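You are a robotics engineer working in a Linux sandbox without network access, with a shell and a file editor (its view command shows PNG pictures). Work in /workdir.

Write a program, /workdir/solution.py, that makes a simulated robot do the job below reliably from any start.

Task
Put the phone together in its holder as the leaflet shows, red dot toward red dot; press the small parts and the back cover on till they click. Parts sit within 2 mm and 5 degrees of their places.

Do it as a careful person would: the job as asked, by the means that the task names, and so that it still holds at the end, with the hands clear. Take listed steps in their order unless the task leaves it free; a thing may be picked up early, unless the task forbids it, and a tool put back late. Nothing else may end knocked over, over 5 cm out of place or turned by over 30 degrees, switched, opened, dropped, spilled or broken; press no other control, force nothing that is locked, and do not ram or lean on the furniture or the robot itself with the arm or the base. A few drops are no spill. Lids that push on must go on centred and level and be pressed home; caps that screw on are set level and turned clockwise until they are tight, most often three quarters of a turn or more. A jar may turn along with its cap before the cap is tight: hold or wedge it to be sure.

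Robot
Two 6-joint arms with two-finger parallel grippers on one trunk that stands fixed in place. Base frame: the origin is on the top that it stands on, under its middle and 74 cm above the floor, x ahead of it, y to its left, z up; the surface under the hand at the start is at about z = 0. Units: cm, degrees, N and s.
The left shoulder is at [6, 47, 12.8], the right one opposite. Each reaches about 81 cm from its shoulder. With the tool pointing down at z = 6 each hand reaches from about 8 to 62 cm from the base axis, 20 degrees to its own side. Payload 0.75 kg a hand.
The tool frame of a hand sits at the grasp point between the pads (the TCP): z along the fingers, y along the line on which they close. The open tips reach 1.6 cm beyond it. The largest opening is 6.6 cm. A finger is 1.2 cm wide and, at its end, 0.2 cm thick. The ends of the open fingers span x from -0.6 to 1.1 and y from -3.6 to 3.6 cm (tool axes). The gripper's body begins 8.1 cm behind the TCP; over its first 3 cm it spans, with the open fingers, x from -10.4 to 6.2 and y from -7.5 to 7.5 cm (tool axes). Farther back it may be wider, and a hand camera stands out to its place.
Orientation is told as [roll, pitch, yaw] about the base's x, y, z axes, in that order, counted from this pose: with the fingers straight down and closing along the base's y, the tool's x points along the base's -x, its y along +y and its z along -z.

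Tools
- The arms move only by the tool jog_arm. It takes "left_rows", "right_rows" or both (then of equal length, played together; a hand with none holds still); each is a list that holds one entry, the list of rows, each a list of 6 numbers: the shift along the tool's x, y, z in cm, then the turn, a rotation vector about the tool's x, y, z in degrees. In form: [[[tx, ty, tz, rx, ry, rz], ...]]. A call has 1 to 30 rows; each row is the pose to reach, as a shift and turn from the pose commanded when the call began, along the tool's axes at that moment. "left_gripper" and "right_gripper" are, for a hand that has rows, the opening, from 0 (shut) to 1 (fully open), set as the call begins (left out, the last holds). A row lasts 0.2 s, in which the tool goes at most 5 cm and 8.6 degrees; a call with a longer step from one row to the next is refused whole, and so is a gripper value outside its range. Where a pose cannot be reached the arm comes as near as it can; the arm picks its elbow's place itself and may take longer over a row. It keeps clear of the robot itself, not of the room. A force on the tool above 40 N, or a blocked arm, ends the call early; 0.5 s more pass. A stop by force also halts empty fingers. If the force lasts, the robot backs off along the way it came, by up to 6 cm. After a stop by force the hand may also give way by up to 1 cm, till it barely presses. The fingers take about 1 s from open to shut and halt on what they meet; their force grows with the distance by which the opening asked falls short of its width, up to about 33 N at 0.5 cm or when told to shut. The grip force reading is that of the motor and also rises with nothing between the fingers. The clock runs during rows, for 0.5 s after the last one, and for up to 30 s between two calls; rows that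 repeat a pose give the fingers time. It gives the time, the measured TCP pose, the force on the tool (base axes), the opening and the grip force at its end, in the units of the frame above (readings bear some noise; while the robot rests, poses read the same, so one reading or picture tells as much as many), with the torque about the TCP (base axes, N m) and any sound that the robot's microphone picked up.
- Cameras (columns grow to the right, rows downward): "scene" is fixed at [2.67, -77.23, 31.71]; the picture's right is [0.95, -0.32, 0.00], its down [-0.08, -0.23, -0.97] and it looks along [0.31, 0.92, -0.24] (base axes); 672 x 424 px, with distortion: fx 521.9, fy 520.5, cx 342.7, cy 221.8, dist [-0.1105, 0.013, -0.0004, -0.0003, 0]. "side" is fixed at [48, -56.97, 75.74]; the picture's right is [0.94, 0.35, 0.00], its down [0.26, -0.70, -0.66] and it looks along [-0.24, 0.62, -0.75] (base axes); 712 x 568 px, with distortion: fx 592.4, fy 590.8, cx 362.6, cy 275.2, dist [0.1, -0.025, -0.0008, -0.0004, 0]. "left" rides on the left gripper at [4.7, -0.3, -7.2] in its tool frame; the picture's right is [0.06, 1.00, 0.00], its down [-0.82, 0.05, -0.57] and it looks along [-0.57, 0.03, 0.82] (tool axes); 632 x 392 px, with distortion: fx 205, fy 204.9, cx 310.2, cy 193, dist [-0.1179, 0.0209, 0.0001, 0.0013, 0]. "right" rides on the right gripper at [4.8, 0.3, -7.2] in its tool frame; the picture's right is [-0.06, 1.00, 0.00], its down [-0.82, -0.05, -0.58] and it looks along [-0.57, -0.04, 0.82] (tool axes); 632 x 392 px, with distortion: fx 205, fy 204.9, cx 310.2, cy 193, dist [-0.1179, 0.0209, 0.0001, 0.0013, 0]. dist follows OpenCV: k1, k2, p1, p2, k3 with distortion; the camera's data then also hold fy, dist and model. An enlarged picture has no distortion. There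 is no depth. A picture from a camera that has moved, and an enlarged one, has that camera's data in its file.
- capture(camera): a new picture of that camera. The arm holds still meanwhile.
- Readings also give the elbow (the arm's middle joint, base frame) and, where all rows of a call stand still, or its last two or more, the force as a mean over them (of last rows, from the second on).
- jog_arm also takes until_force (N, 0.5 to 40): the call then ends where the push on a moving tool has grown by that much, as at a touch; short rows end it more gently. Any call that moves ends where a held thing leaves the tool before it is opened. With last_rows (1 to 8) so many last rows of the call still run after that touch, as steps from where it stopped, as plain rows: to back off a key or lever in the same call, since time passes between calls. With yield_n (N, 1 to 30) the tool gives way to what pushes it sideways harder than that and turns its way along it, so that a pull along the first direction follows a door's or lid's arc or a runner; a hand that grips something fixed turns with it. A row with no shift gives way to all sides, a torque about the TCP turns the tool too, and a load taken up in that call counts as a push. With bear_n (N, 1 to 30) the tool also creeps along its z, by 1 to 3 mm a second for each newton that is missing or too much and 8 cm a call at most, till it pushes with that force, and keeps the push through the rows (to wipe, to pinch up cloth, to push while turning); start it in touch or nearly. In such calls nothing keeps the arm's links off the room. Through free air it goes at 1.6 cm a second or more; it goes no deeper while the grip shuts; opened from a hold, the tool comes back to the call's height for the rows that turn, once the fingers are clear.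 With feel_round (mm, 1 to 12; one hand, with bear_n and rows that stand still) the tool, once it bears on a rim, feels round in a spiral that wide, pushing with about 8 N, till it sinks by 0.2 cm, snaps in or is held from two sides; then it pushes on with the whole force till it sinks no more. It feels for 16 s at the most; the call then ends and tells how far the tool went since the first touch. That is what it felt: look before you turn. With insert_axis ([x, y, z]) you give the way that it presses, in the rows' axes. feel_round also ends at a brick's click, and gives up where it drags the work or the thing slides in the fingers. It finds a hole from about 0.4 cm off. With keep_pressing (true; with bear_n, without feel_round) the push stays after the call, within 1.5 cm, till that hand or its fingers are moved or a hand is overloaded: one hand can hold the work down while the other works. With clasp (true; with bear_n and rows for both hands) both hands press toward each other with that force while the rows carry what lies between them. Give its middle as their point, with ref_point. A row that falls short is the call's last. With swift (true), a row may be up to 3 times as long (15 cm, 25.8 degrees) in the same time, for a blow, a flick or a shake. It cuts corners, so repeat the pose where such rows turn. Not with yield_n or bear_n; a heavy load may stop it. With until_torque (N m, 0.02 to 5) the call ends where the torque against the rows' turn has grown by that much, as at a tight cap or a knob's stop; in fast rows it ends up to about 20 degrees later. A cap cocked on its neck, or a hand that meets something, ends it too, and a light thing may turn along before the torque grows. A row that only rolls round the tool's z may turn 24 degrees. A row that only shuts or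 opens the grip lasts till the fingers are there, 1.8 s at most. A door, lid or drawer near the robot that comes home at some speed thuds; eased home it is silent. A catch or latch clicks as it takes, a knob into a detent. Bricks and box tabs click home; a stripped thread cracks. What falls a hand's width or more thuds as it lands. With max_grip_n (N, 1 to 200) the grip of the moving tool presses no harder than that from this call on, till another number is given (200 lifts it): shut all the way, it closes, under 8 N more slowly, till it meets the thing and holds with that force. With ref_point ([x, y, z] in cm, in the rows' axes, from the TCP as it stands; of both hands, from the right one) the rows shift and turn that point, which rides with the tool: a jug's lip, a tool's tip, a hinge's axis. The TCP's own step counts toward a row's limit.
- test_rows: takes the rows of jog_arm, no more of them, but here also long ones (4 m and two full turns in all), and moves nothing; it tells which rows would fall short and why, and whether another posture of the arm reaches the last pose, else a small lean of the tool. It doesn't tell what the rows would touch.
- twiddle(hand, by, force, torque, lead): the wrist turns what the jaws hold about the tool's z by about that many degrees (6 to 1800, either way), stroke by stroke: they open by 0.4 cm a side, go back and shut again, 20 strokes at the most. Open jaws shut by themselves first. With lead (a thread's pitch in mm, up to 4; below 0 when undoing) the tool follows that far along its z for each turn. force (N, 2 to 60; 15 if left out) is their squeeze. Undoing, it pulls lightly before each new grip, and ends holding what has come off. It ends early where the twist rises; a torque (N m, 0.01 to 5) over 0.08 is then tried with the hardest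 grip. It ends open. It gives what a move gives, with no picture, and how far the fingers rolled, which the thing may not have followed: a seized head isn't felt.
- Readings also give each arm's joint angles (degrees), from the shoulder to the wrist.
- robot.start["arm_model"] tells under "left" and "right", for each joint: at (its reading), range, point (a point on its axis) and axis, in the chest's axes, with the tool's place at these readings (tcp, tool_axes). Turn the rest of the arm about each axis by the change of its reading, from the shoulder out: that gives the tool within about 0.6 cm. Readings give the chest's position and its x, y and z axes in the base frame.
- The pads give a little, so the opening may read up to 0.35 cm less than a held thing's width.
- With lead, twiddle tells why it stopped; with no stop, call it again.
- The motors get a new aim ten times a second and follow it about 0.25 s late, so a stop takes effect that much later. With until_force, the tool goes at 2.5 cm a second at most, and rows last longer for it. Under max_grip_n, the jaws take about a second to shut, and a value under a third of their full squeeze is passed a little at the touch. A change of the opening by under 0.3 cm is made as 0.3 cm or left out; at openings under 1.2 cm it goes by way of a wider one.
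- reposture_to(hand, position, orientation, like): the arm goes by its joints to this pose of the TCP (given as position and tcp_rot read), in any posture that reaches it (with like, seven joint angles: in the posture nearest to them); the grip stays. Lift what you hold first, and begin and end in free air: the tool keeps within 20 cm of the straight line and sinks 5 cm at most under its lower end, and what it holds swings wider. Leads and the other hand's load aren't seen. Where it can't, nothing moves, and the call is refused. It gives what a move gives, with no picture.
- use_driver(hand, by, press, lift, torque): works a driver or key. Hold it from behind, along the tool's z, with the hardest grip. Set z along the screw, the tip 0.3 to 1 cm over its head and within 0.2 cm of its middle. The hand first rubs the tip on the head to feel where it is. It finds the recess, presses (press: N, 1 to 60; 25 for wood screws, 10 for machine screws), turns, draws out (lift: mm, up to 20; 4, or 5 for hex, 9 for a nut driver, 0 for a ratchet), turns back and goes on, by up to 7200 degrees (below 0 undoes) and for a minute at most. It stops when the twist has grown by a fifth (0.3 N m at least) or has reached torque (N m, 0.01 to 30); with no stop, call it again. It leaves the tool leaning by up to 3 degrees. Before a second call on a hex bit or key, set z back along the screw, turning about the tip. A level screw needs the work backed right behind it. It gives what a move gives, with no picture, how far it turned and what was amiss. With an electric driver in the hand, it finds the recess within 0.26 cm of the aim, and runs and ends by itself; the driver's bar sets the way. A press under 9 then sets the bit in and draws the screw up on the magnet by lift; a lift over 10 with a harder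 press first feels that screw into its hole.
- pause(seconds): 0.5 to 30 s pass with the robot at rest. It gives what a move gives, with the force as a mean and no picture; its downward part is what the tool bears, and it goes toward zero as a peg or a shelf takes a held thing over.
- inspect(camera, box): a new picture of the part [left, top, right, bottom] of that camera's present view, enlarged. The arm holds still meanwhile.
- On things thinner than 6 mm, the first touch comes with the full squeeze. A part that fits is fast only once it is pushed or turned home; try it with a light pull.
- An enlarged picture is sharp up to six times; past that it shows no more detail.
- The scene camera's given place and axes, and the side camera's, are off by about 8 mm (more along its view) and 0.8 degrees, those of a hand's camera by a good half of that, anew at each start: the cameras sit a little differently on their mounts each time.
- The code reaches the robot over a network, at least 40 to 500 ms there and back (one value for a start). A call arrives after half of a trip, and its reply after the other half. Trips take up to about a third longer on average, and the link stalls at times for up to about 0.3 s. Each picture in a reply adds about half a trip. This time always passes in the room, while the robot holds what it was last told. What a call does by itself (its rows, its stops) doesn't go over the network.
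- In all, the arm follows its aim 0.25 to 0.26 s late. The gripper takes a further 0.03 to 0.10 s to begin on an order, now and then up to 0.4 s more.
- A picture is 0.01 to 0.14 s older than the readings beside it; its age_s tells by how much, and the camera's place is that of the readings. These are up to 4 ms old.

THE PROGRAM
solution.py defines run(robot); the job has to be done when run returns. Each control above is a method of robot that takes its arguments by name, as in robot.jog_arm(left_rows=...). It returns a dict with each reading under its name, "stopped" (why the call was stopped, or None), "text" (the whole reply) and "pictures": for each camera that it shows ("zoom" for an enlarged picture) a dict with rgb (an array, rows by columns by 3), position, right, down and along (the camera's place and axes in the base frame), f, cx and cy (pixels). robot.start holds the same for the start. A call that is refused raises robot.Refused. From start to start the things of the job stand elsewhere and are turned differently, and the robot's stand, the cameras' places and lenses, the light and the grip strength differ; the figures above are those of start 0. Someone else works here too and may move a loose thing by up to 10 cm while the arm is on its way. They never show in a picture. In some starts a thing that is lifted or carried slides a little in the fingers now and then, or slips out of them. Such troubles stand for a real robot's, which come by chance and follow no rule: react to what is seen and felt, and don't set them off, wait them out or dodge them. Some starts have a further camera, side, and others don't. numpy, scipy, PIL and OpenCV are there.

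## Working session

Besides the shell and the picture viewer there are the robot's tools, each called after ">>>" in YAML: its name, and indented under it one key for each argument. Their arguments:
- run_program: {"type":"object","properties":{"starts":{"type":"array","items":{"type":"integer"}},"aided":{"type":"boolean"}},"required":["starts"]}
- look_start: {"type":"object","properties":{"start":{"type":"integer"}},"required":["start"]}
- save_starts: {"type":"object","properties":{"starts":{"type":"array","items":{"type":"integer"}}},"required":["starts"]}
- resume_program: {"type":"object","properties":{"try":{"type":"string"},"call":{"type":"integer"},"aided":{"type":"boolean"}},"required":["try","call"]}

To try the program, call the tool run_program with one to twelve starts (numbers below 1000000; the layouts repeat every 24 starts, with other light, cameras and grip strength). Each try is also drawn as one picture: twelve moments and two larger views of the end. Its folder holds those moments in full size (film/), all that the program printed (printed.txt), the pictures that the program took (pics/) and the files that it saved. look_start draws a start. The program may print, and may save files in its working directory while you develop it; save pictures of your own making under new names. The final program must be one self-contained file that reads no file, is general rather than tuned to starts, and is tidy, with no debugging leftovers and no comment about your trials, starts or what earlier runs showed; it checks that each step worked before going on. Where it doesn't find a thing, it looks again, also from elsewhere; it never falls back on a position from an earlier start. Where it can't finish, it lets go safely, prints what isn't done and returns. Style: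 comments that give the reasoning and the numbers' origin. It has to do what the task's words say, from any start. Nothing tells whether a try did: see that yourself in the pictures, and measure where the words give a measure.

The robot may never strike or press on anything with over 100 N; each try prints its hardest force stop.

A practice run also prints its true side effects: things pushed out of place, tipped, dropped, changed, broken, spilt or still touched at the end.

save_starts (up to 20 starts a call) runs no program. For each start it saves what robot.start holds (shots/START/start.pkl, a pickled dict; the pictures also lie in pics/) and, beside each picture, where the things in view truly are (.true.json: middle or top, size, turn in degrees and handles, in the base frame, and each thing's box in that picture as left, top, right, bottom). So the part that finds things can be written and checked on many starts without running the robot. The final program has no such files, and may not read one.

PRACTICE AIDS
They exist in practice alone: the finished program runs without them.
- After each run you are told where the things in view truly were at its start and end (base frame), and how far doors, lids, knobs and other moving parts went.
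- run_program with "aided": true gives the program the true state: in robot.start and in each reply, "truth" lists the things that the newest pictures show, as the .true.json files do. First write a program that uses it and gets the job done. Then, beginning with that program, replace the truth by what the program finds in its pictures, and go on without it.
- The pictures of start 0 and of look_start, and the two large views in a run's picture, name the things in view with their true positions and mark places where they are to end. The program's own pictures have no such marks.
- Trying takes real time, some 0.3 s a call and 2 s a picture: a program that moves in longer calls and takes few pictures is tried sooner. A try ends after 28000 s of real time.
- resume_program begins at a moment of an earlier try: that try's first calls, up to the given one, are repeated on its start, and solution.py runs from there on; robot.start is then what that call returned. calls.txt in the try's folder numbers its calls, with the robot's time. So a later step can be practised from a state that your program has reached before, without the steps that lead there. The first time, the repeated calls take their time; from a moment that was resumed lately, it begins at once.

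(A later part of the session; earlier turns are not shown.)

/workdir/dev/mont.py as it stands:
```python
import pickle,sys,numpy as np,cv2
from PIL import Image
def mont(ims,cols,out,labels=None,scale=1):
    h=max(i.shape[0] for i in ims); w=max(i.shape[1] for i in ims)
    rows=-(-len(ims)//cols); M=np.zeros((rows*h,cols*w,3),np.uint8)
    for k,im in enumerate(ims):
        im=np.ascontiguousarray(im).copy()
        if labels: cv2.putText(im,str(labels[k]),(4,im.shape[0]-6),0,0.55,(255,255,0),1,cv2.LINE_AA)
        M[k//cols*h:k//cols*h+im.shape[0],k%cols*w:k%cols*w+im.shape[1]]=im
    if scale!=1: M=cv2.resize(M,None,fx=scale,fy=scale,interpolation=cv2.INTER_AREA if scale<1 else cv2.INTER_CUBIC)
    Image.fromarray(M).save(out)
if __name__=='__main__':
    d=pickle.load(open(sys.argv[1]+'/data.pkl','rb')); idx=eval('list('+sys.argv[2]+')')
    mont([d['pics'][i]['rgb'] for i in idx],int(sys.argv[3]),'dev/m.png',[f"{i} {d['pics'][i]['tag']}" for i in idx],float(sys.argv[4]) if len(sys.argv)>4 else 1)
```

```bash
cd /workdir/dev; cat hooks.py mk3.py r1.py r2.py lib.py ov.py z.py lg.sh b1.py; cat ba.py
```

```text
# ======== development hooks
import pickle, base64, os, sys, traceback, zlib, time
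np.set_printoptions(precision=2, suppress=True, linewidth=200)
class Dev:
    lastc = '-'; calls = 0; pics = 0; log = None; job = None; seen = []; views = []
def note(*a):
    if Dev.log is None: Dev.log = open('log.txt', 'w')
    print(f'[{Dev.calls} {Dev.job.link.reading["time_s"]:.0f}s]' if Dev.job else '', *a, file=Dev.log, flush=True)
_call = Link.call
def call(self, control, **k):
    try: r = _call(self, control, **k)
    except self.robot.Refused as e: Dev.calls += 1; note('   REFUSED', control, e); raise
    Dev.calls += 1; Dev.lastc = control
    extra = [l for l in r['text'].split('\n') if not l.startswith(('left', 'right', 'chest', 'time_s'))]
    if control != 'inspect' and (extra or r.get('stopped')): note('   REPLY', control, r.get('stopped'), extra)
    return r
Link.call = call
def state(job): return {n: (None if t.base is None else t.base.name if isinstance(t.base, Thing) else '@' + t.base.side, t.home, t.local, t.play) for n, t in job.things.items()}
def record(view, things, others, tag, arm=None):
    """Saves the picture and all poses; overlays are drawn offline."""
    os.makedirs('ov', exist_ok=True)
    pickle.dump(dict(jpg=cv2.imencode('.jpg', view.rgb.astype('u1'), [1, 96, cv2.IMWRITE_JPEG_SAMPLING_FACTOR, cv2.IMWRITE_JPEG_SAMPLING_FACTOR_444])[1], mask=cv2.imencode('.png', view.masked)[1], f=view.f, centre=view.centre, pose=view.pose,
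                     T=state(Dev.job), arms={s: a.pose for s, a in Dev.job.arms.items()}, things=[t.name for t in things], others=[t.name for t in others], tag=tag, calls=Dev.calls), open(f'ov/{Dev.pics:04d}.pkl', 'wb'))
    Dev.pics += 1; return Dev.pics - 1
_fit = fit
def fit(views, things, loose, reaches, others=()):
    share = _fit(views, things, loose, reaches, others); Dev.last = (views, things, others, share); return share
def wrapm(cls, name, after):
    f = getattr(cls, name)
    def g(self, *a, **k):
        c = Dev.calls; r = f(self, *a, **k); after(self, r, Dev.calls - c, *a, **k); return r
    setattr(cls, name, g)
def off(t): return untwist(inv(t.home) @ t.local)
def after_look(job, r, n, arm, site, at, *a, **k):
    near = [t for t in job.on(site) if t.play and (t is at or t.name in ('frame', 'main board', 'charging board') and site is job.holder)]
    note('  look', arm.side, site.name, record(r, job.on(site), [], 'look'), 'share %.2f' % Dev.last[3], 'shift', arm.shift, 'turn', untwist(arm.turn)[3:], 'z %.2f' % arm.pose[2, 3], *['| %s %.2f %s' % (t.name[:4], t.share, (off(t) * [100, 100, 100, 10, 10, 10]).round().astype(int)[[0, 1, 5]]) for t in near])
def after_locate(job, r, n, arm, site, *a, **k):
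    note('  locate', arm.side, site.name, r, record(Dev.last[0][0], job.on(site), [], 'locate') if site.local is not None else '', 'share %.2f' % Dev.last[3], 'shift', arm.shift, 'turn', untwist(arm.turn)[3:])
def after_measure(job, r, n, views, thing, *a, **k):
    v, b, o, s = Dev.last
    note('  measure', thing.name, 'in', getattr(thing.base, 'name', 'hand'), record(v[-1], b, o, 'measure'), 'share %.2f' % s, 'off', off(thing), 'local', untwist(inv(thing.local))[:3] if isinstance(thing.base, Arm) else thing.local[:3, 3])
def after_settle(arm, r, n, goal, *a, **k):
    note('  settle', r, n, 'calls', np.array(a), k, 'z %.2f' % goal[2, 3], 'miss', arm.pose[:3, 3] - goal[:3, 3], untwist(inv(goal) @ arm.pose)[3:].round(1), 'F', arm.reading('contact_force')); note('        trace', ' '.join(Dev.seen)); Dev.seen.clear()
def after_grip(arm, r, n, *a, **k): note('  grip', a, k, arm.reading('opening'), arm.reading('gripper_force'))
def after_calibrate(arm, r, n): note('  calibrate', arm.side, r, 'share %.2f' % Dev.last[3], untwist(Dev.last[1][0].local))
wrapm(Job, 'look', after_look); wrapm(Job, 'locate', after_locate); wrapm(Job, 'survey', after_locate); wrapm(Job, 'measure', after_measure); wrapm(Arm, 'calibrate', after_calibrate)
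_play = Arm.play
def play(self, commands, *a, **k):
    r = _play(self, commands, *a, **k)
    if sys._getframe(1).f_code.co_name == 'push': Dev.seen.append('(%d %d %d|%.0f)' % (*(self.pose[:3, 3] - Dev.push0) * 100, self.reading('contact_force')[2]))
    return r
Arm.play = play
_push = Arm.push
def push(self, *a, **k):
    Dev.push0 = self.pose[:3, 3]; r = _push(self, *a, **k); note('     push', r, 'from', Dev.push0, *Dev.seen); Dev.seen.clear(); return r
Arm.push = push
_miss = Arm.miss
def miss(self, goal):
    m = _miss(self, goal)
    if sys._getframe(1).f_code.co_name == 'settle': Dev.seen.append('%s(%d %d %d)' % (Dev.lastc[0], *(-m[:3] * 100)))
    return m
Arm.miss = miss
wrapm(Arm, 'settle', after_settle); wrapm(Arm, 'grip', after_grip)
def checkpoint(job, tag):
    A = {s: {k: getattr(a, k) for k in ('mount', 'shift', 'turn', 'errors', 'command')} for s, a in job.arms.items()}
    st = Dev.start
    start = {k: v for k, v in st.items() if k not in ('pictures', 'truth')}; start['pictures'] = {s: {k: (v if k != 'rgb' else np.zeros(v.shape[:2] + (0,))) for k, v in st['pictures'][s].items()} for s in job.arms}
    pickle.dump(dict(A=A, T=state(job), start=start, calls=Dev.calls, done=getattr(job, 'done', None)), open(f'cp_{Dev.calls}.pkl', 'wb')); note('== checkpoint', Dev.calls, tag, 'cpu %.0f' % time.process_time())
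def begin(robot):
    if RESUME is None:
        Dev.start = robot.start; Dev.job = Job(robot); return Dev.job
    c = pickle.loads(zlib.decompress(base64.b64decode(RESUME)))
    class R:
        start = start0 = c['start']; Refused = robot.Refused
        def __getattr__(s, k): return getattr(robot, k)
    Dev.start = c['start']; job = Dev.job = Job(R()); Dev.calls = c['calls']
    job.link.reading = robot.start if 'left_position' in robot.start else None
    if job.link.reading is None: job.link.call('pause', seconds=0.5)
    for s, a in job.arms.items(): a.__dict__.update(c['A'][s])
    if c.get('done') is not None: job.done = c['done']
    for n, (b, h, l, p) in c['T'].items(): job.things[n].put(None if b is None else job.arms[b[1:]] if b[0] == '@' else job.things[b], h, p); job.things[n].local = l
    return job
import sys,glob,base64,zlib
# usage: mk3.py main.py [checkpoint]
s=''.join(open(f).read() for f in sorted(glob.glob('/workdir/dev/src/*.py')))
if len(sys.argv)>1:
    s+=open('/workdir/dev/hooks.py').read()
    s+='RESUME = %r\n'%(base64.b64encode(zlib.compress(open(sys.argv[2],'rb').read())).decode() if len(sys.argv)>2 else None)
    s+=open('/workdir/dev/'+sys.argv[1]).read()
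compile(s,'s','exec'); open('/workdir/solution.py','w').write(s)
def run(robot):
    job=begin(robot)
    if RESUME is None: job.prepare()
    todo=[s for s in STEPS[:LAST] if getattr(job.things[s.name].site,'name','')!='holder']
    try:
      for step in todo:
        a=job.arms[step.board]
        if job.things[step.name].base is not a:
            checkpoint(job,'pick '+step.name)
            if step.width>6: job.rehearse(a,step)
            note('picked',job.pick(a,step))
        checkpoint(job,'place '+step.name); note('placed',job.place(a,step))
        for spot in step.presses: checkpoint(job,'press '+step.name); note('pressed',job.press(a,step,spot))
    finally: checkpoint(job,'end')
LAST=11
def run(robot):
    job=begin(robot); h=job.holder; F=job.things['frame'].pose; part=job.things['connector strip']; step=STEPS[9]
    a,b=job.arms['right'],job.arms['left']
    part.put(job.things['frame'],pose(-1.03,0.276,0.79),HOME)
    job.approach(b,h,F@pose(-4.06,0,4,0),FULL_OPENING)
    for turn,dx,z,lean in ((0,1,3,10),(40,1,3,15),(70,2,3,25),(70,4,3,35),(70,6,2.5,40)):
        b.travel(part.pose@pose(-1,0,0,turn)@pose(-dx,0,z)@twist([0,0,0,0,-lean,0]),1.5); job.locate(b,h)
    job.look(b,h,part)
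    def shots(tag):
        for arm in (a,b): note('shot',tag,record(arm.picture(part.corners(0.6)),job.on(h),[],tag),a.pose[:3,3],a.reading('contact_force'))
    for spot in ((0,0,0.025),(4.06,0,0.025),(2,0,0.025)):
        hand=job.hand_on(a,step,spot,0,0)
        a.travel(pose(z=3)@part.pose@hand,2); a.aim(a.command); job.locate(a,h); a.travel(pose(z=1.2)@part.pose@hand,1); job.look(a,h,part)
        goal=part.pose@hand; a.grip(0,max_grip_n=15); a.settle(pose(z=0.5)@goal,0.1,0.15); a.settle(pose(z=0.1)@goal,0.07,0.08,lane=0.1)
        shots('free'); joints=a.joints; share=-np.degrees(a.chain.forward(joints)[1][2])/100/STIFFNESS
        for f in (0.5,1,2,4,8,15,25,35):
            st=a.play([a.chain.forward(a.lead(joints,f*share))[0]]*3)
            low=apply(inv(F)@a.pose,[[.6,0,0],[-.6,0,0]]); note('  f',f,low[low[:,2].argmin()].round(3),a.reading('contact_force'),st)
            if f in (1,4,15,35): shots('f%d'%f)
            if st: break
        a.travel(pose(z=2)@goal,0.7); a.grip(FULL_OPENING); shots('after')
import glob,pickle,json,os
exec(''.join(open(f).read() for f in sorted(glob.glob('/workdir/dev/src/*.py'))))
np.set_printoptions(legacy="1.25",precision=3,suppress=True,linewidth=200)
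from PIL import Image
def R(n): return glob.glob(f'/workdir/runs/{n:03d}*' if isinstance(n,int) else '/workdir/runs/%03d*'%int(n) if '_' not in n else '/workdir/runs/%03d_start%s'%(int(n.split('_')[0]),n.split('_')[1]))[0]
def cp(n,c): return pickle.load(open(f'{R(n)}/cp_{c}.pkl','rb'))
def pic(f):
    j=json.load(open(f[:-4]+'.json')); j['rgb']=np.array(Image.open(f)); return j
def zooms(n): return sorted(glob.glob(R(n)+'/pics/*zoom.png'),key=lambda f:int(os.path.basename(f).split('_')[0]))
class Fixed:
    def __init__(s,T): s.pose=T
def shapes(): return dict(SHAPES,holder=HOLDER,**{s:board(*z) for s,z in BOARDS.items()})
def load(run,i,SH=None):
    d=pickle.load(open(f'{R(run)}/ov/{i:04d}.pkl','rb')); SH=SH or shapes()
    v=View(dict(rgb=cv2.imdecode(d['jpg'],1),f=d['f'],cx=d['centre'][0],cy=d['centre'][1]),d['pose']); v.masked=cv2.imdecode(d['mask'],0)
    T={n:Thing(n,SH[n]) for n in d['T']}
    for n,(b,h,l,p) in d['T'].items(): T[n].put(None if b is None else Fixed(d['arms'][b[1:]]) if b[0]=='@' else T[b],h,p); T[n].local=l
    return v,T,d
def overlay(v,things,others=(),tag='',r=12):
    im=np.clip(v.rgb,0,255).astype('u1').copy()
    p,o,off,st,pull,pixel=v.match(things,others,.03)
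    for q,f in zip(v.project(p),(abs(off)<2.5*np.hypot(pixel/3,.01))&(st>GRAIN)): cv2.circle(im,(int(q[0]*16),int(q[1]*16)),r,(0,255,0) if f else (255,0,255),-1,cv2.LINE_AA,4)
    cv2.putText(im,tag,(4,im.shape[0]-6),0,.5,(255,255,0),1,cv2.LINE_AA); return im
import sys
from lib import *
from mont import mont
ims=[]
for i in eval('list(['+sys.argv[2]+'])'):
    v,T,d=load(sys.argv[1],abs(i)); ims.append(overlay(v,[T[n] for n in d['things']],[T[n] for n in d['others']],f"{i} c{d['calls']} {d['tag']}") if i>=0 else v.rgb.astype('u1'))
mont(ims,int(sys.argv[3]) if len(sys.argv)>3 else 2,'/workdir/dev/m.png',None,float(sys.argv[4]) if len(sys.argv)>4 else 1)
import sys
from lib import *
from mont import mont
# z.py run "calls" cols scale : raw zoom pictures by index
fs=zooms(sys.argv[1])
if len(sys.argv)==2: print([os.path.basename(f) for f in fs]); sys.exit()
ims=[np.array(Image.open(fs[i])) for i in eval('list(['+sys.argv[2]+'])')]
mont(ims,int(sys.argv[3]),'/workdir/dev/m.png',None,float(sys.argv[4]))
#!/bin/bash
# lg.sh run pattern
grep -E "${2:-settle|checkpoint|REPLY|picked|placed|pressed|push}" /workdir/runs/$1*/log.txt -h | sed -e 's/ F \[.*//' -e 's/calls.*z /z /' -e "s/\['heard', 'pictures'\]//"
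from ba import *
ids=[i for i in range(40) if i not in (0,3,6,9,12,15,18,21,24,27,30,31,34,37)]
obs=group('066',ids); adjust(obs,(.15,.12,.1,.07,.05,.04,.03,.03))
T={t.name:t for t in obs[0][1]}
base={s.name:s.seat for s in STEPS}
for n,t in T.items():
    if n!='holder': print(n,'in',base[n],untwist(inv(T[base[n]].pose)@t.pose),'in frame',(inv(T['frame'].pose)@t.pose)[:3,3])
pickle.dump([(v.pose,) for v,_ in obs],open('/tmp/x.pkl','wb'))
from mont import mont
mont([overlay(obs[i][0],obs[i][1]) for i in (3,5,11,13,17,19,23,25)],2,'m.png',None,1.2)
S=T['connector strip'].pose; ims=[]
def rect(v,O,U,W,n=400):
    a,b=np.meshgrid(np.linspace(-.8,.8,640),np.linspace(.15,-.65,320)); P=apply(S,np.array(O)+a[...,None]*U+b[...,None]*W)
    im=(255*(v.colours(v.project(P))/255)**.55).astype('u1').copy()
    for z in np.arange(.1,-.65,-.1): y=int((.15-z)*400); cv2.line(im,(0,y),(25,y),(255,0,0),1); cv2.line(im,(300,y),(310,y),(255,0,0),1); cv2.putText(im,'%.1f'%z,(26,y+4),0,.4,(255,0,0))
    return im
X,Y,Z=np.eye(3)
for i,O,U in ((3,[4.367,0,0],Y),(5,[4.367,0,0],Y),(13,[4.06,-.505,0],X),(17,[-4.367,0,0],Y),(19,[-4.367,0,0],Y),(25,[-4.06,-.505,0],X)): ims.append(rect(obs[i][0],O,U,Z))
mont(ims,2,'m.png',None,1.2)
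"""Offline bundle adjustment: view poses, thing poses (per group) and outline parameters."""
import glob,pickle,os,sys
src=''.join(open(f).read() for f in sorted(glob.glob('/workdir/dev/src/*.py')))
src=src.replace("        a, b = length / 2 - radius, width / 2 - radius\n","        self.p=np.array([x,y,length,width,radius,*np.resize(z,2)],float); self.k=(contrast,step,corners); self.single=np.size(z)==1; self.round=length==width==2*radius\n        a, b = length / 2 - radius, width / 2 - radius\n")
src=src.replace("    def __init__(self, outlines, boxes=()):\n","    def __init__(self, outlines, boxes=()):\n        self.outlines,self.boxes=outlines,boxes\n")
exec(src)
exec(open('/workdir/dev/lib.py').read().split('\n',2)[2])
import scipy.sparse as sp, scipy.sparse.linalg as spl
SH=shapes()
def rebuild(shape):
    outs=[]
    for o in shape.outlines:
        p=o.p; n=Outline(*p[:4],min(p[4],p[2]/2,p[3]/2),p[5:],*o.k); n.p=p; n.single=o.single; n.round=o.round; n.p0=getattr(o,'p0',p.copy()); outs.append(n)
    shape.__init__(outs,shape.boxes)
def match(v,things,reach):
    eye=v.pose[:3,3]; out=[]
    for t in things:
        s,T=t.shape,t.pose
        oi=np.concatenate([np.full(len(o.far),i) for i,o in enumerate(s.outlines)])
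        facing=((apply(inv(T),eye)-s.far)*s.outward).sum(1)>0
        loc=np.where(facing[:,None],s.near,s.far); P=apply(T,loc); keep=v.free(v.project(P))&(v.local(P)[:,2]>2)
        for u in things:
            b=inv(u.pose); keep[keep]=~u.shape.hides(apply(b,eye),apply(b,P[keep]),np.full(keep.sum(),0.03*(u is not t)))
        if not keep.any(): continue
        P=P[keep]; px,nr=v.across(P,s.along[keep]@T[:3,:3].T); L=v.local(P); pixel=L[:,2]/v.f
        off,st=v.steps(px,nr,s.contrast[keep],np.clip(reach/pixel,2,40))
        pull=np.c_[nr,-(nr*L[:,:2]).sum(1)/L[:,2]]@v.pose[:3,:3].T
        out.append(dict(t=t,P=P,loc=loc[keep],facing=facing[keep],oi=oi[keep],off=off*pixel,st=st,pull=pull,pixel=pixel,n=s.outward[keep]))
    return out
def adjust(obs,reaches,freeshape=(),prior_shape=0.05,verbose=True):
    """obs: list of (view, things). Things carry .sig (6 sigmas or None) and absolute poses."""
    things=list({id(t):t for v,ts in obs for t in ts}.values())
    for t in things: t.T0=getattr(t,'T0',t.local.copy())
    for n in freeshape: rebuild(SH[n])
    for reach in reaches:
        idx={};N=0;pri=[];cur=[]
        for v,_ in obs: idx[id(v)]=N;N+=6; pri+=[1,1,1,3,3,3]; cur+=[0]*6
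        for t in things:
            if t.sig is not None: idx[id(t)]=N;N+=6; pri+=list(t.sig); cur+=list(untwist(inv(t.T0)@t.local))
        for n in freeshape:
            for o in SH[n].outlines:
                idx[id(o)]=N;N+=7; s=np.full(7,prior_shape); 
                if getattr(o,'p0')[4]==0 or o.round: s[4]=1e-5
                if o.single: s[6]=1e-5
                if o.round: s[3]=1e-5
                if n=='holder' and o is SH[n].outlines[0]: s[[0,1,6]]=1e-5
                elif o.p0[0]==0 and o.p0[1]==0: s[:2]=0.003
                pri+=list(s); d=o.p-o.p0; d[s<1e-4]=0; cur+=list(d)
        rows=[];cols=[];vals=[];r=[];tr=[];sc=[];M=0;stat=[]
        def put(c,J):
            rows.append(np.repeat(np.arange(M,M+len(J)),J.shape[1])); cols.append((np.reshape(c,(-1,1))+np.arange(J.shape[1])+np.zeros((len(J),1),int)).ravel()); vals.append(J.ravel())
        for v,ts in obs:
            for m in match(v,ts,reach):
                t=m['t'];pull=m['pull'];P=m['P']
                def J(T): return np.c_[pull@T[:3,:3],np.radians(np.cross(P-T[:3,3],pull))@T[:3,:3]]
                put(idx[id(v)],-J(v.pose))
                if t.sig is not None: put(idx[id(t)],J(t.pose))
                if t.name in freeshape:
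                    pl=pull@t.pose[:3,:3]; O=t.shape.outlines; p=np.array([o.p for o in O])[m['oi']]; single=np.array([o.single for o in O])[m['oi']]; rnd=np.array([o.round for o in O])[m['oi']]
                    sg=np.sign(m['loc'][:,:2]-p[:,:2]); n=m['n'][:,:2]; pn=(pl[:,:2]*n).sum(1)
                    Jo=np.c_[pl[:,0],pl[:,1],np.where(rnd,pn/2,pl[:,0]*sg[:,0]/2*(abs(n[:,0])>1e-6)),pl[:,1]*sg[:,1]/2*(abs(n[:,1])>1e-6)*~rnd,pn*(1-abs(n).sum(1))*~rnd,pl[:,2]*(m['facing']|single),pl[:,2]*(~m['facing']&~single)]
                    put(np.array([idx[id(o)] for o in O])[m['oi']],Jo)
                s=np.hypot(m['pixel']/3,.008); r.append(m['off']); sc.append(s); tr.append(np.clip((m['st']-GRAIN)/(3*GRAIN),0,1)/(16*s**2+(reach/4)**2)); stat.append((t,m['oi'],M,m['st'])); M+=len(P)
        J=sp.csr_matrix((np.concatenate(vals),(np.concatenate(rows),np.concatenate(cols))),(M,N)); r,tr,sc=map(np.concatenate,(r,tr,sc))
        Pm=sp.diags(1/np.square(pri)); x=np.zeros(N); cur=np.array(cur)
        for w in reach*np.geomspace(1.5,.35,4):
            W=tr*np.maximum(0,1-((r-J@x)/np.maximum(w,3*sc))**2)**2
            H=(J.T@sp.diags(W)@J+Pm).tocsc(); x=spl.spsolve(H,J.T@(W*r)-Pm@cur)
        for v,_ in obs: v.pose=v.pose@twist(x[idx[id(v)]:][:6])
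        for t in things:
            if t.sig is not None: t.local=t.local@twist(x[idx[id(t)]:][:6])
        for n in freeshape:
            for o in SH[n].outlines:
                o.p=o.p+x[idx[id(o)]:][:7]
                if o.single: o.p[6]=o.p[5]
                if o.round: o.p[3]=o.p[2]; o.p[4]=o.p[2]/2
            rebuild(SH[n])
        res=r-J@x; good=(abs(res)<2.5*sc)
        if verbose: print('reach',reach,'points',M,'good %.3f'%good.mean(),'rms %.4f'%res[good].std())
    S={}
    for t,oi,M,st in stat:
        for i in np.unique(oi): k=oi==i; S.setdefault((t.name,i),[]).append(np.c_[res[M:M+len(oi)][k],(good[M:M+len(oi)]&(st>GRAIN))[k]])
    return {k:np.vstack(v) for k,v in S.items()}
def group(run,ids,site='holder',sig=(0.15,0.15,0.15,1.5,1.5,2)):
    """Views that show one unchanged state."""
    obs=[];ts=None
    for i in ids:
        v,T,d=load(run,i,SH)
        if ts is None:
            ts=[]
            for t in T.values():
                if t.site is T[site]:
                    u=Thing(t.name,t.shape,None,t.pose.copy()); u.sig=None if t is T[site] else sig; ts.append(u)
        v=v.without([t for t in T.values() if not isinstance(t.site,Thing)])
        obs.append((v,ts))
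    return obs
def report(S,names):
    for n in names:
        for i,o in enumerate(SH[n].outlines):
            a=S.get((n,i),np.zeros((1,2))); print(n,i,np.round(o.p,3),'was',np.round(getattr(o,'p0',o.p),3)[np.abs(getattr(o,'p0',o.p)-o.p)>.012],'n',len(a),'share %.2f'%a[:,1].mean())
```

```bash
cd /workdir/dev; cat ../runs/068_start0/log.txt | grep -E "shot|  f " | cut -c1-170; python3 ov.py 068 "-9,-11,-13,-15,-17,-19" 2 1.2
```

```text
[1108 1808s] shot free 8 [29.22 10.25  2.97] [0.3, 1.9, 1.1]
[1109 1808s] shot free 9 [29.22 10.25  2.97] [0.3, 1.9, 1.1]
[1110 1810s]   f 0.5 [-0.84  0.27  0.74] [-2.6, -4.4, 2.4] None
[1111 1811s]   f 1 [-0.93  0.3   0.68] [1.5, 4.8, 5.5] None
[1113 1812s] shot f1 10 [29.21 10.29  2.84] [2.2, 5.9, 5.7]
[1114 1812s] shot f1 11 [29.21 10.29  2.84] [2.2, 5.9, 5.7]
[1115 1814s]   f 2 [-0.94  0.31  0.68] [3.0, 5.4, 6.8] None
[1116 1815s]   f 4 [-0.94  0.32  0.67] [3.1, 6.4, 7.8] None
[1118 1817s] shot f4 12 [29.21 10.28  2.83] [2.3, 6.6, 8.6]
[1119 1817s] shot f4 13 [29.21 10.28  2.83] [2.3, 6.6, 8.6]
[1120 1818s]   f 8 [-0.87  0.29  0.67] [0.2, 0.5, 9.5] None
[1121 1820s]   f 15 [-0.87  0.29  0.65] [2.0, 3.8, 17.4] None
[1123 1821s] shot f15 14 [29.19 10.22  2.8 ] [1.6, 3.1, 17.3]
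[1124 1821s] shot f15 15 [29.19 10.22  2.8 ] [1.6, 3.1, 17.3]
[1125 1823s]   f 25 [-0.88  0.29  0.65] [0.7, 2.8, 26.4] None
[1126 1824s]   f 35 [-0.88  0.29  0.63] [1.0, 3.8, 35.2] None
[1128 1826s] shot f35 16 [29.2  10.23  2.78] [0.7, 1.7, 34.2]
[1129 1826s] shot f35 17 [29.2  10.23  2.78] [0.7, 1.7, 34.2]
[1133 1834s] shot after 18 [29.25 10.21  4.73] [3.0, 2.9, -0.8]
[1134 1834s] shot after 19 [29.25 10.21  4.73] [3.0, 2.9, -0.8]
[1151 1865s] shot free 22 [29.27  6.04  2.98] [-0.5, -1.0, 0.2]
[1152 1865s] shot free 23 [29.27  6.04  2.98] [-0.5, -1.0, 0.2]
[1153 1867s]   f 0.5 [3.33 0.21 0.9 ] [0.3, -1.2, 1.0] None
[1154 1869s]   f 1 [3.34 0.2  0.76] [0.8, 2.0, 0.5] None
[1156 1870s] shot f1 24 [29.25  6.02  2.79] [0.6, 1.0, 2.5]
[1157 1870s] shot f1 25 [29.25  6.02  2.79] [0.6, 1.0, 2.5]
[1158 1872s]   f 2 [3.41 0.13 0.75] [-2.9, -6.6, 2.6] None
[1159 1873s]   f 4 [3.38 0.13 0.72] [0.3, 0.8, 4.7] None
[1161 1874s] shot f4 26 [29.2   5.97  2.75] [1.3, 0.7, 5.4]
[1162 1874s] shot f4 27 [29.2   5.97  2.75] [1.3, 0.7, 5.4]
[1163 1876s]   f 8 [3.4  0.14 0.71] [-1.3, -2.7, 6.0] None
[1164 1878s]   f 15 [3.42 0.15 0.68] [2.1, 3.4, 17.5] None
[1166 1879s] shot f15 28 [29.22  5.94  2.72] [1.9, 2.4, 16.8]
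[1167 1879s] shot f15 29 [29.22  5.94  2.72] [1.9, 2.4, 16.8]
[1168 1881s]   f 25 [3.42 0.17 0.67] [-2.5, -3.7, 22.7] None
[1169 1882s]   f 35 [3.43 0.17 0.66] [-2.6, -4.9, 29.4] None
[1171 1883s] shot f35 30 [29.23  5.93  2.68] [-3.2, -5.3, 30.8]
[1172 1883s] shot f35 31 [29.23  5.93  2.68] [-3.2, -5.3, 30.8]
[1176 1891s] shot after 32 [29.41  6.25  4.76] [3.4, 6.5, 0.1]
[1177 1891s] shot after 33 [29.41  6.25  4.76] [3.4, 6.5, 0.1]
[1192 1915s] shot free 36 [29.15  8.13  2.99] [-1.7, -3.7, 0.6]
[1193 1915s] shot free 37 [29.15  8.13  2.99] [-1.7, -3.7, 0.6]
[1194 1917s]   f 0.5 [1.31 0.09 0.8 ] [-3.6, -4.9, 0.0] None
[1195 1918s]   f 1 [1.24 0.16 0.81] [-1.6, -1.3, 1.8] None
[1197 1920s] shot f1 38 [29.16  8.12  2.89] [0.5, -0.4, 2.4]
[1198 1920s] shot f1 39 [29.16  8.12  2.89] [0.5, -0.4, 2.4]
[1199 1922s]   f 2 [1.3  0.15 0.76] [-1.3, -1.9, 3.1] None
[1200 1923s]   f 4 [1.28 0.17 0.71] [1.4, 4.3, 9.5] None
[1202 1924s] shot f4 40 [29.17  8.08  2.8 ] [2.1, 4.9, 8.7]
[1203 1924s] shot f4 41 [29.17  8.08  2.8 ] [2.1, 4.9, 8.7]
[1204 1926s]   f 8 [1.26 0.14 0.69] [0.9, 2.9, 12.4] None
[1205 1928s]   f 15 [1.27 0.13 0.68] [-0.6, -3.6, 15.9] None
[1207 1929s] shot f15 42 [29.13  8.08  2.77] [-1.3, -3.3, 15.3]
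[1208 1929s] shot f15 43 [29.13  8.08  2.77] [-1.3, -3.3, 15.3]
[1209 1931s]   f 25 [1.27 0.14 0.66] [2.2, 5.6, 28.5] None
[1210 1932s]   f 35 [1.28 0.14 0.65] [0.1, 0.7, 34.2] None
[1212 1933s] shot f35 44 [29.13  8.07  2.73] [-0.3, 0.3, 34.7]
[1213 1933s] shot f35 45 [29.13  8.07  2.73] [-0.3, 0.3, 34.7]
[1217 1941s] shot after 46 [29.19  8.37  4.95] [2.9, 7.7, 0.7]
[1218 1941s] shot after 47 [29.19  8.37  4.95] [2.9, 7.7, 0.7]
```

View /workdir/dev/m.png

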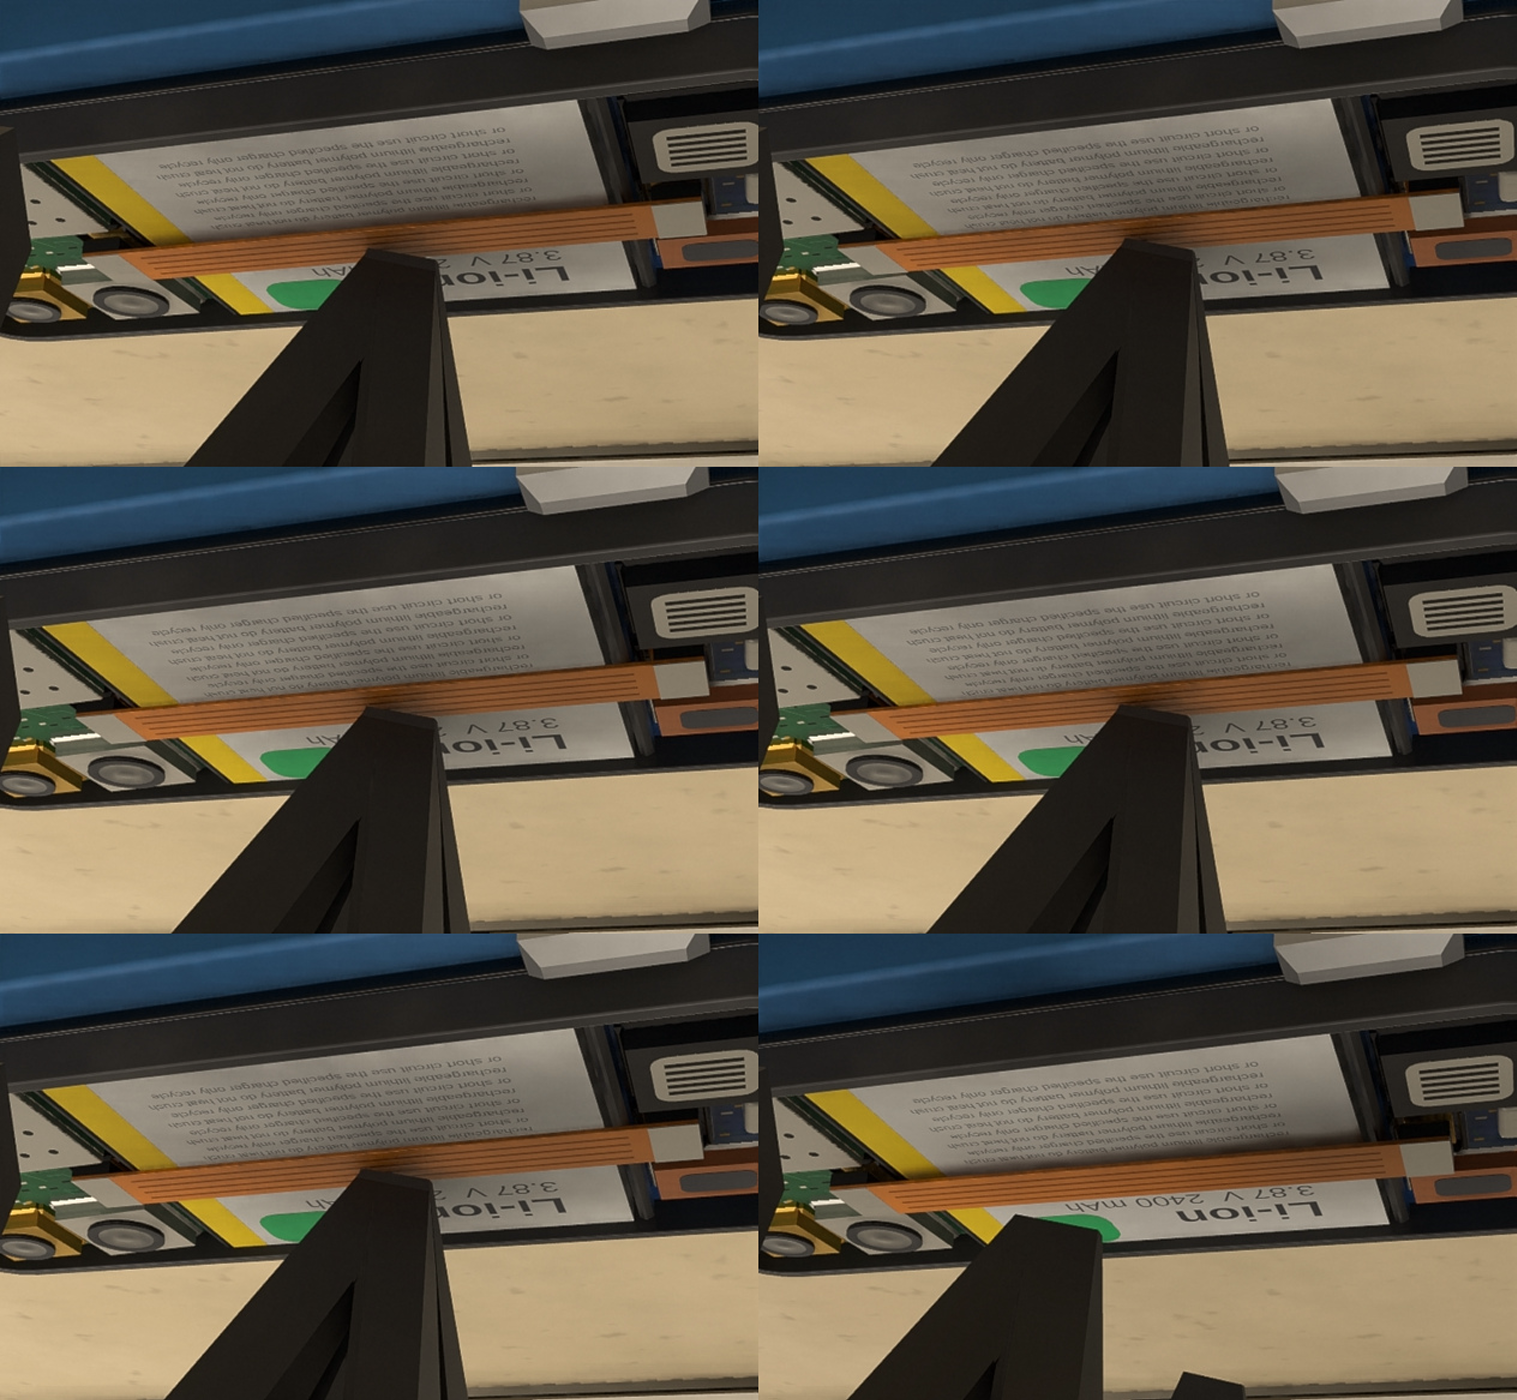

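View /workdir/dev/leaf.png

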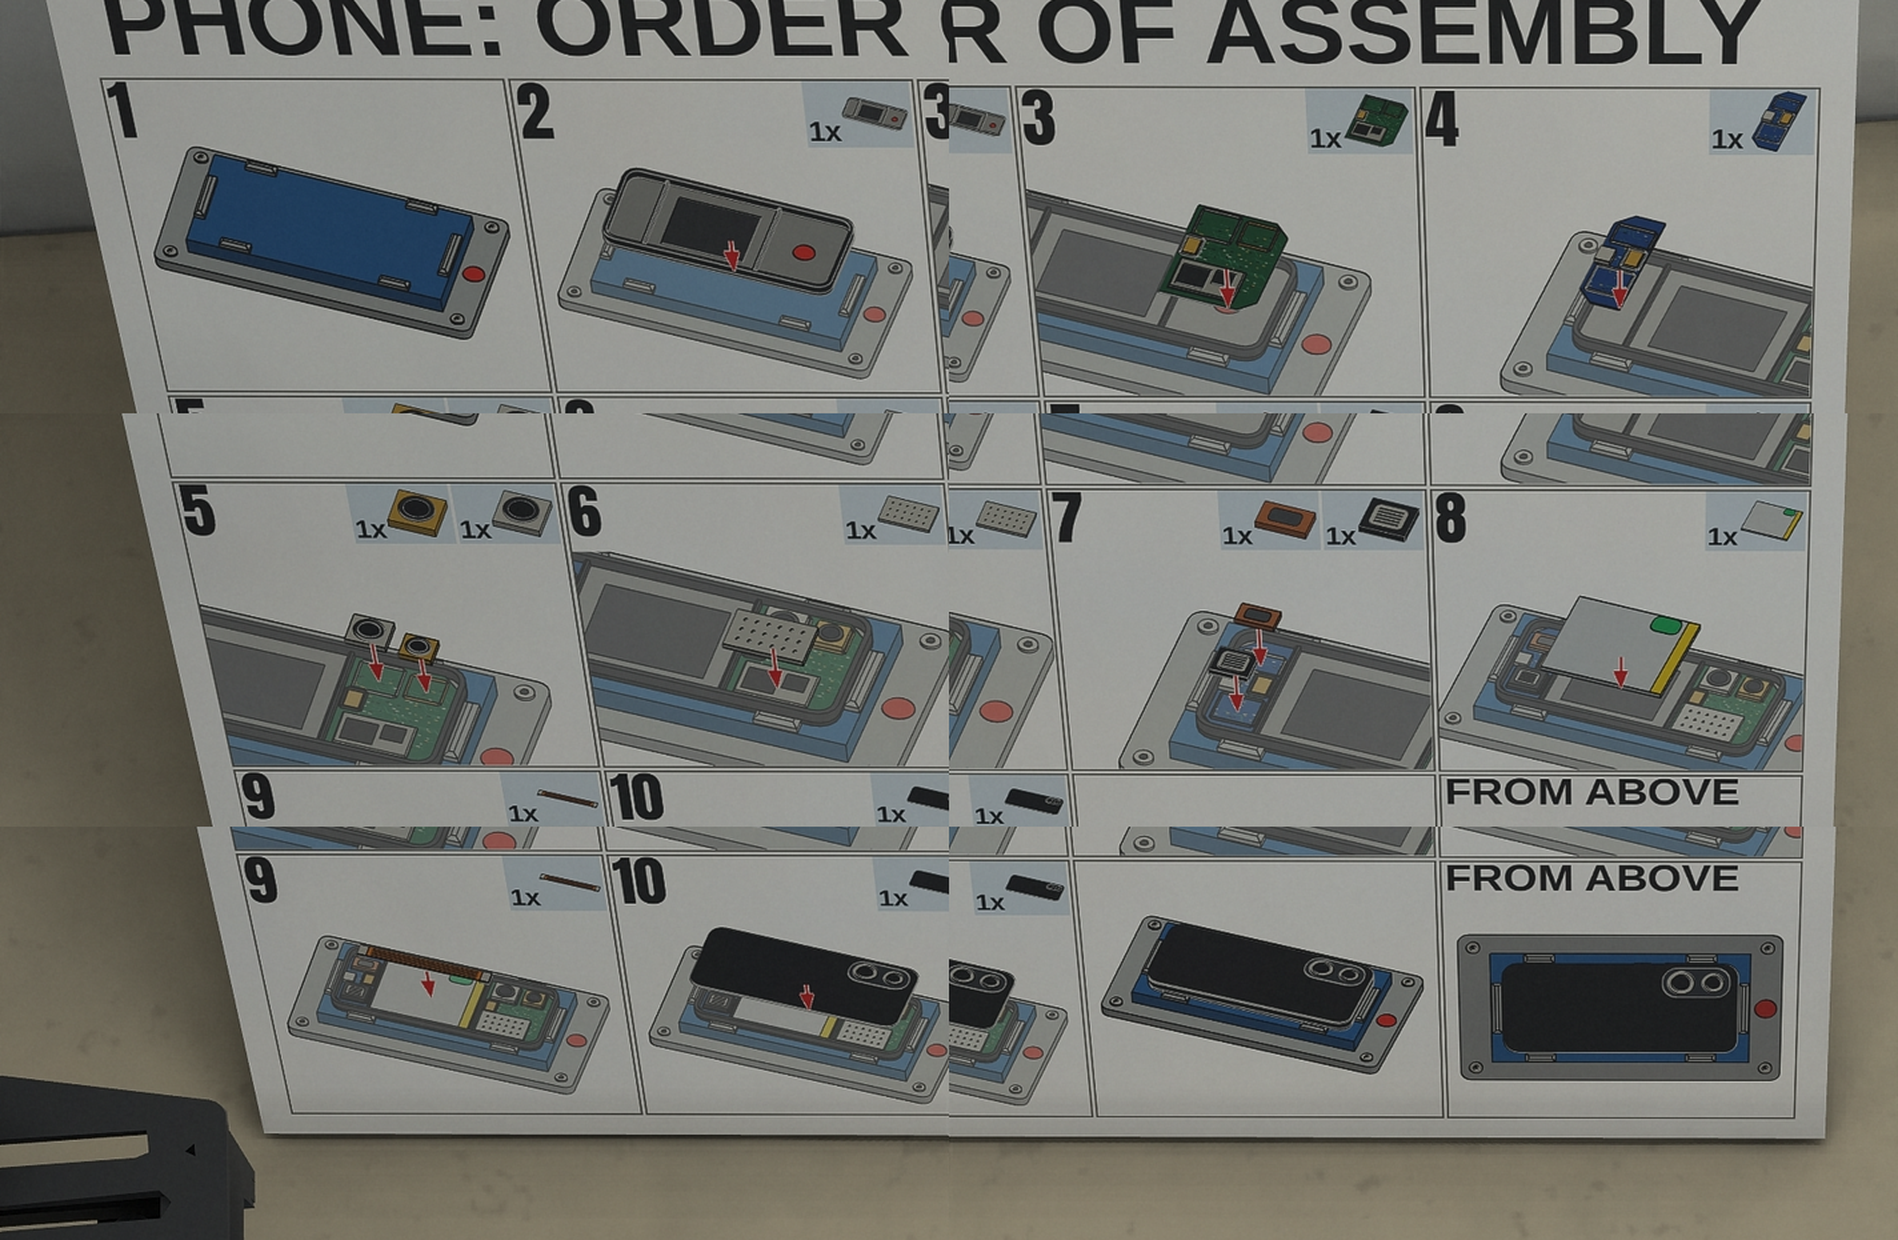

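```bash
cd /workdir/dev; grep -h -E "push|heard|snap" ../runs/05[2-8]_start0/log.txt ../runs/06[0-7]_start0/log.txt | grep -v "\['heard', 'pictures'\]" | cut -c1-330; python3 ov.py 068 "-23,-25,-27,-29,-31,-33" 2 1.2
```

```text
[404 646s]    REPLY jog_arm None ['heard: snap']
[405 647s]      push True from [30.97  5.37  3.09] (-2 8 -23|3) (-3 9 -25|6) (-4 8 -28|10) (-3 3 -38|16) (-4 9 -26|0)
[509 842s]    REPLY jog_arm None ['heard: snap']
[510 843s]      push True from [30.88  3.28  3.04] (-3 10 -20|5) (-2 10 -22|6) (-3 12 -25|9) (-1 9 -33|14) (1 7 -30|0)
[615 998s]    REPLY jog_arm None ['heard: snap']
[616 999s]      push True from [27.62  4.45  2.85] (0 0 -18|5) (-2 -5 -19|8) (-3 -5 -22|10) (-5 -6 -25|13) (-5 -2 -32|17) (-12 -12 -7|-1)
[708 1169s]    REPLY jog_arm None ['heard: snap']
[709 1171s]      push True from [30.32 14.83  3.2 ] (-6 -9 -22|6) (-3 -6 -25|10) (-7 -12 -26|12) (-7 -10 -29|13) (-1 -14 -5|0)
[799 1342s]    REPLY jog_arm None ['heard: snap']
[800 1344s]      push True from [27.33 14.69  3.18] (-5 -6 -17|4) (-4 -3 -23|11) (-6 -6 -25|10) (-4 1 -29|13) (0 -13 -22|-1)
[1016 1661s]      push False from [29.31  6.27  2.9 ] (-2 -8 -16|4) (-2 -8 -17|9) (-2 -6 -19|14) (-2 -6 -19|13) (-2 -7 -20|17) (-2 -7 -21|22) (-4 -6 -20|26) (-4 -5 -20|25) (-4 -5 -21|31) (-4 -4 -21|36) (-1 -4 -15|2)
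[1051 1714s]      push False from [29.17 14.35  3.05] (-1 0 -14|9) (-2 0 -14|8) (-3 -1 -16|10) (-4 0 -17|15) (-4 0 -17|19) (-4 0 -17|18) (-5 0 -18|25) (-5 0 -18|26) (-6 0 -19|28) (-6 0 -19|30) (-4 -7 -10|-1)
[1170 1920s]    REPLY jog_arm None ['heard: snap, pop']
[1171 1921s]    REPLY jog_arm None ['heard: pop']
[1171 1921s]      push True from [28.95  9.29  3.36] (-3 -6 -13|4) (-3 -6 -15|8) (-3 -6 -17|14) (-3 -7 -17|14) (-4 -8 -18|16) (-4 -8 -19|19) (-3 -5 -27|21) (-5 -3 -8|0)
[1172 1923s]    REPLY jog_arm None ['heard: snap']
[1066 1726s]      push False from [29.34  6.16  2.96] (-2 -2 -23|9) (-2 -4 -23|7) (-2 -3 -24|11) (-2 -3 -25|13) (-2 -3 -25|16) (-2 -2 -26|20) (-1 -3 -27|22) (-1 -3 -28|25) (-1 -4 -28|29) (-1 -2 -28|33) (-2 -3 -3|-1)
[1098 1774s]      push False from [29.06 14.38  3.2 ] (-7 -13 -24|6) (-6 -12 -27|11) (-7 -12 -27|10) (-7 -12 -28|14) (-8 -12 -29|17) (-7 -9 -31|22) (-6 -8 -31|26) (-6 -6 -32|29) (-6 -6 -33|30) (-6 -7 -33|34) (-7 -14 -21|-0)
[1063 1728s]      push False from [29.2  10.28  3.08] (-6 -11 -18|3) (-6 -12 -21|6) (-6 -11 -22|11) (-6 -10 -23|16) (-5 -10 -23|17) (-6 -10 -24|18) (-6 -10 -24|22) (-6 -10 -25|29) (-5 -9 -26|30) (-5 -9 -26|31) (-7 -8 -16|0)
[1088 1768s]      push False from [29.21 10.25  3.01] (3 4 -9|6) (1 0 -14|8) (0 0 -15|11) (3 0 -18|14) (3 0 -18|18) (3 0 -19|22) (3 0 -19|21) (3 0 -20|24) (3 2 -21|32) (3 2 -21|33) (-9 -11 -6|1)
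[1119 1822s]      push False from [29.23  6.09  2.91] (-2 -7 -20|5) (-2 -7 -21|11) (-2 -6 -21|11) (-1 -7 -22|16) (-1 -6 -23|18) (0 -6 -23|21) (0 -4 -24|25) (0 -5 -24|26) (0 -5 -25|32) (0 -6 -25|27) (0 -6 -19|1)
[1151 1870s]      push False from [29.06 14.33  3.16] (-3 -12 -22|7) (-3 -12 -23|10) (-4 -13 -23|13) (-4 -13 -24|14) (-4 -13 -25|17) (-4 -13 -26|20) (-5 -13 -26|21) (-5 -13 -27|28) (-5 -10 -28|28) (-5 -10 -28|31) (0 -9 -17|-1)
[1187 1929s]      push False from [29.22  8.28  2.91] (2 -1 -9|5) (2 -4 -9|7) (1 -6 -10|10) (1 -6 -11|15) (1 -6 -12|18) (1 -6 -12|19) (1 -5 -13|25) (0 -5 -13|26) (0 -5 -14|26) (0 -5 -14|32) (0 -1 -8|3)
[1224 1987s]      push False from [29.1  12.28  3.1 ] (0 -4 -18|6) (-1 -7 -20|7) (-1 -7 -22|11) (-2 -6 -23|13) (-2 -6 -24|16) (-2 -6 -24|19) (-2 -6 -24|23) (-2 -6 -24|22) (-2 -5 -25|28) (-2 -6 -25|30) (-7 -13 -12|-1)
```

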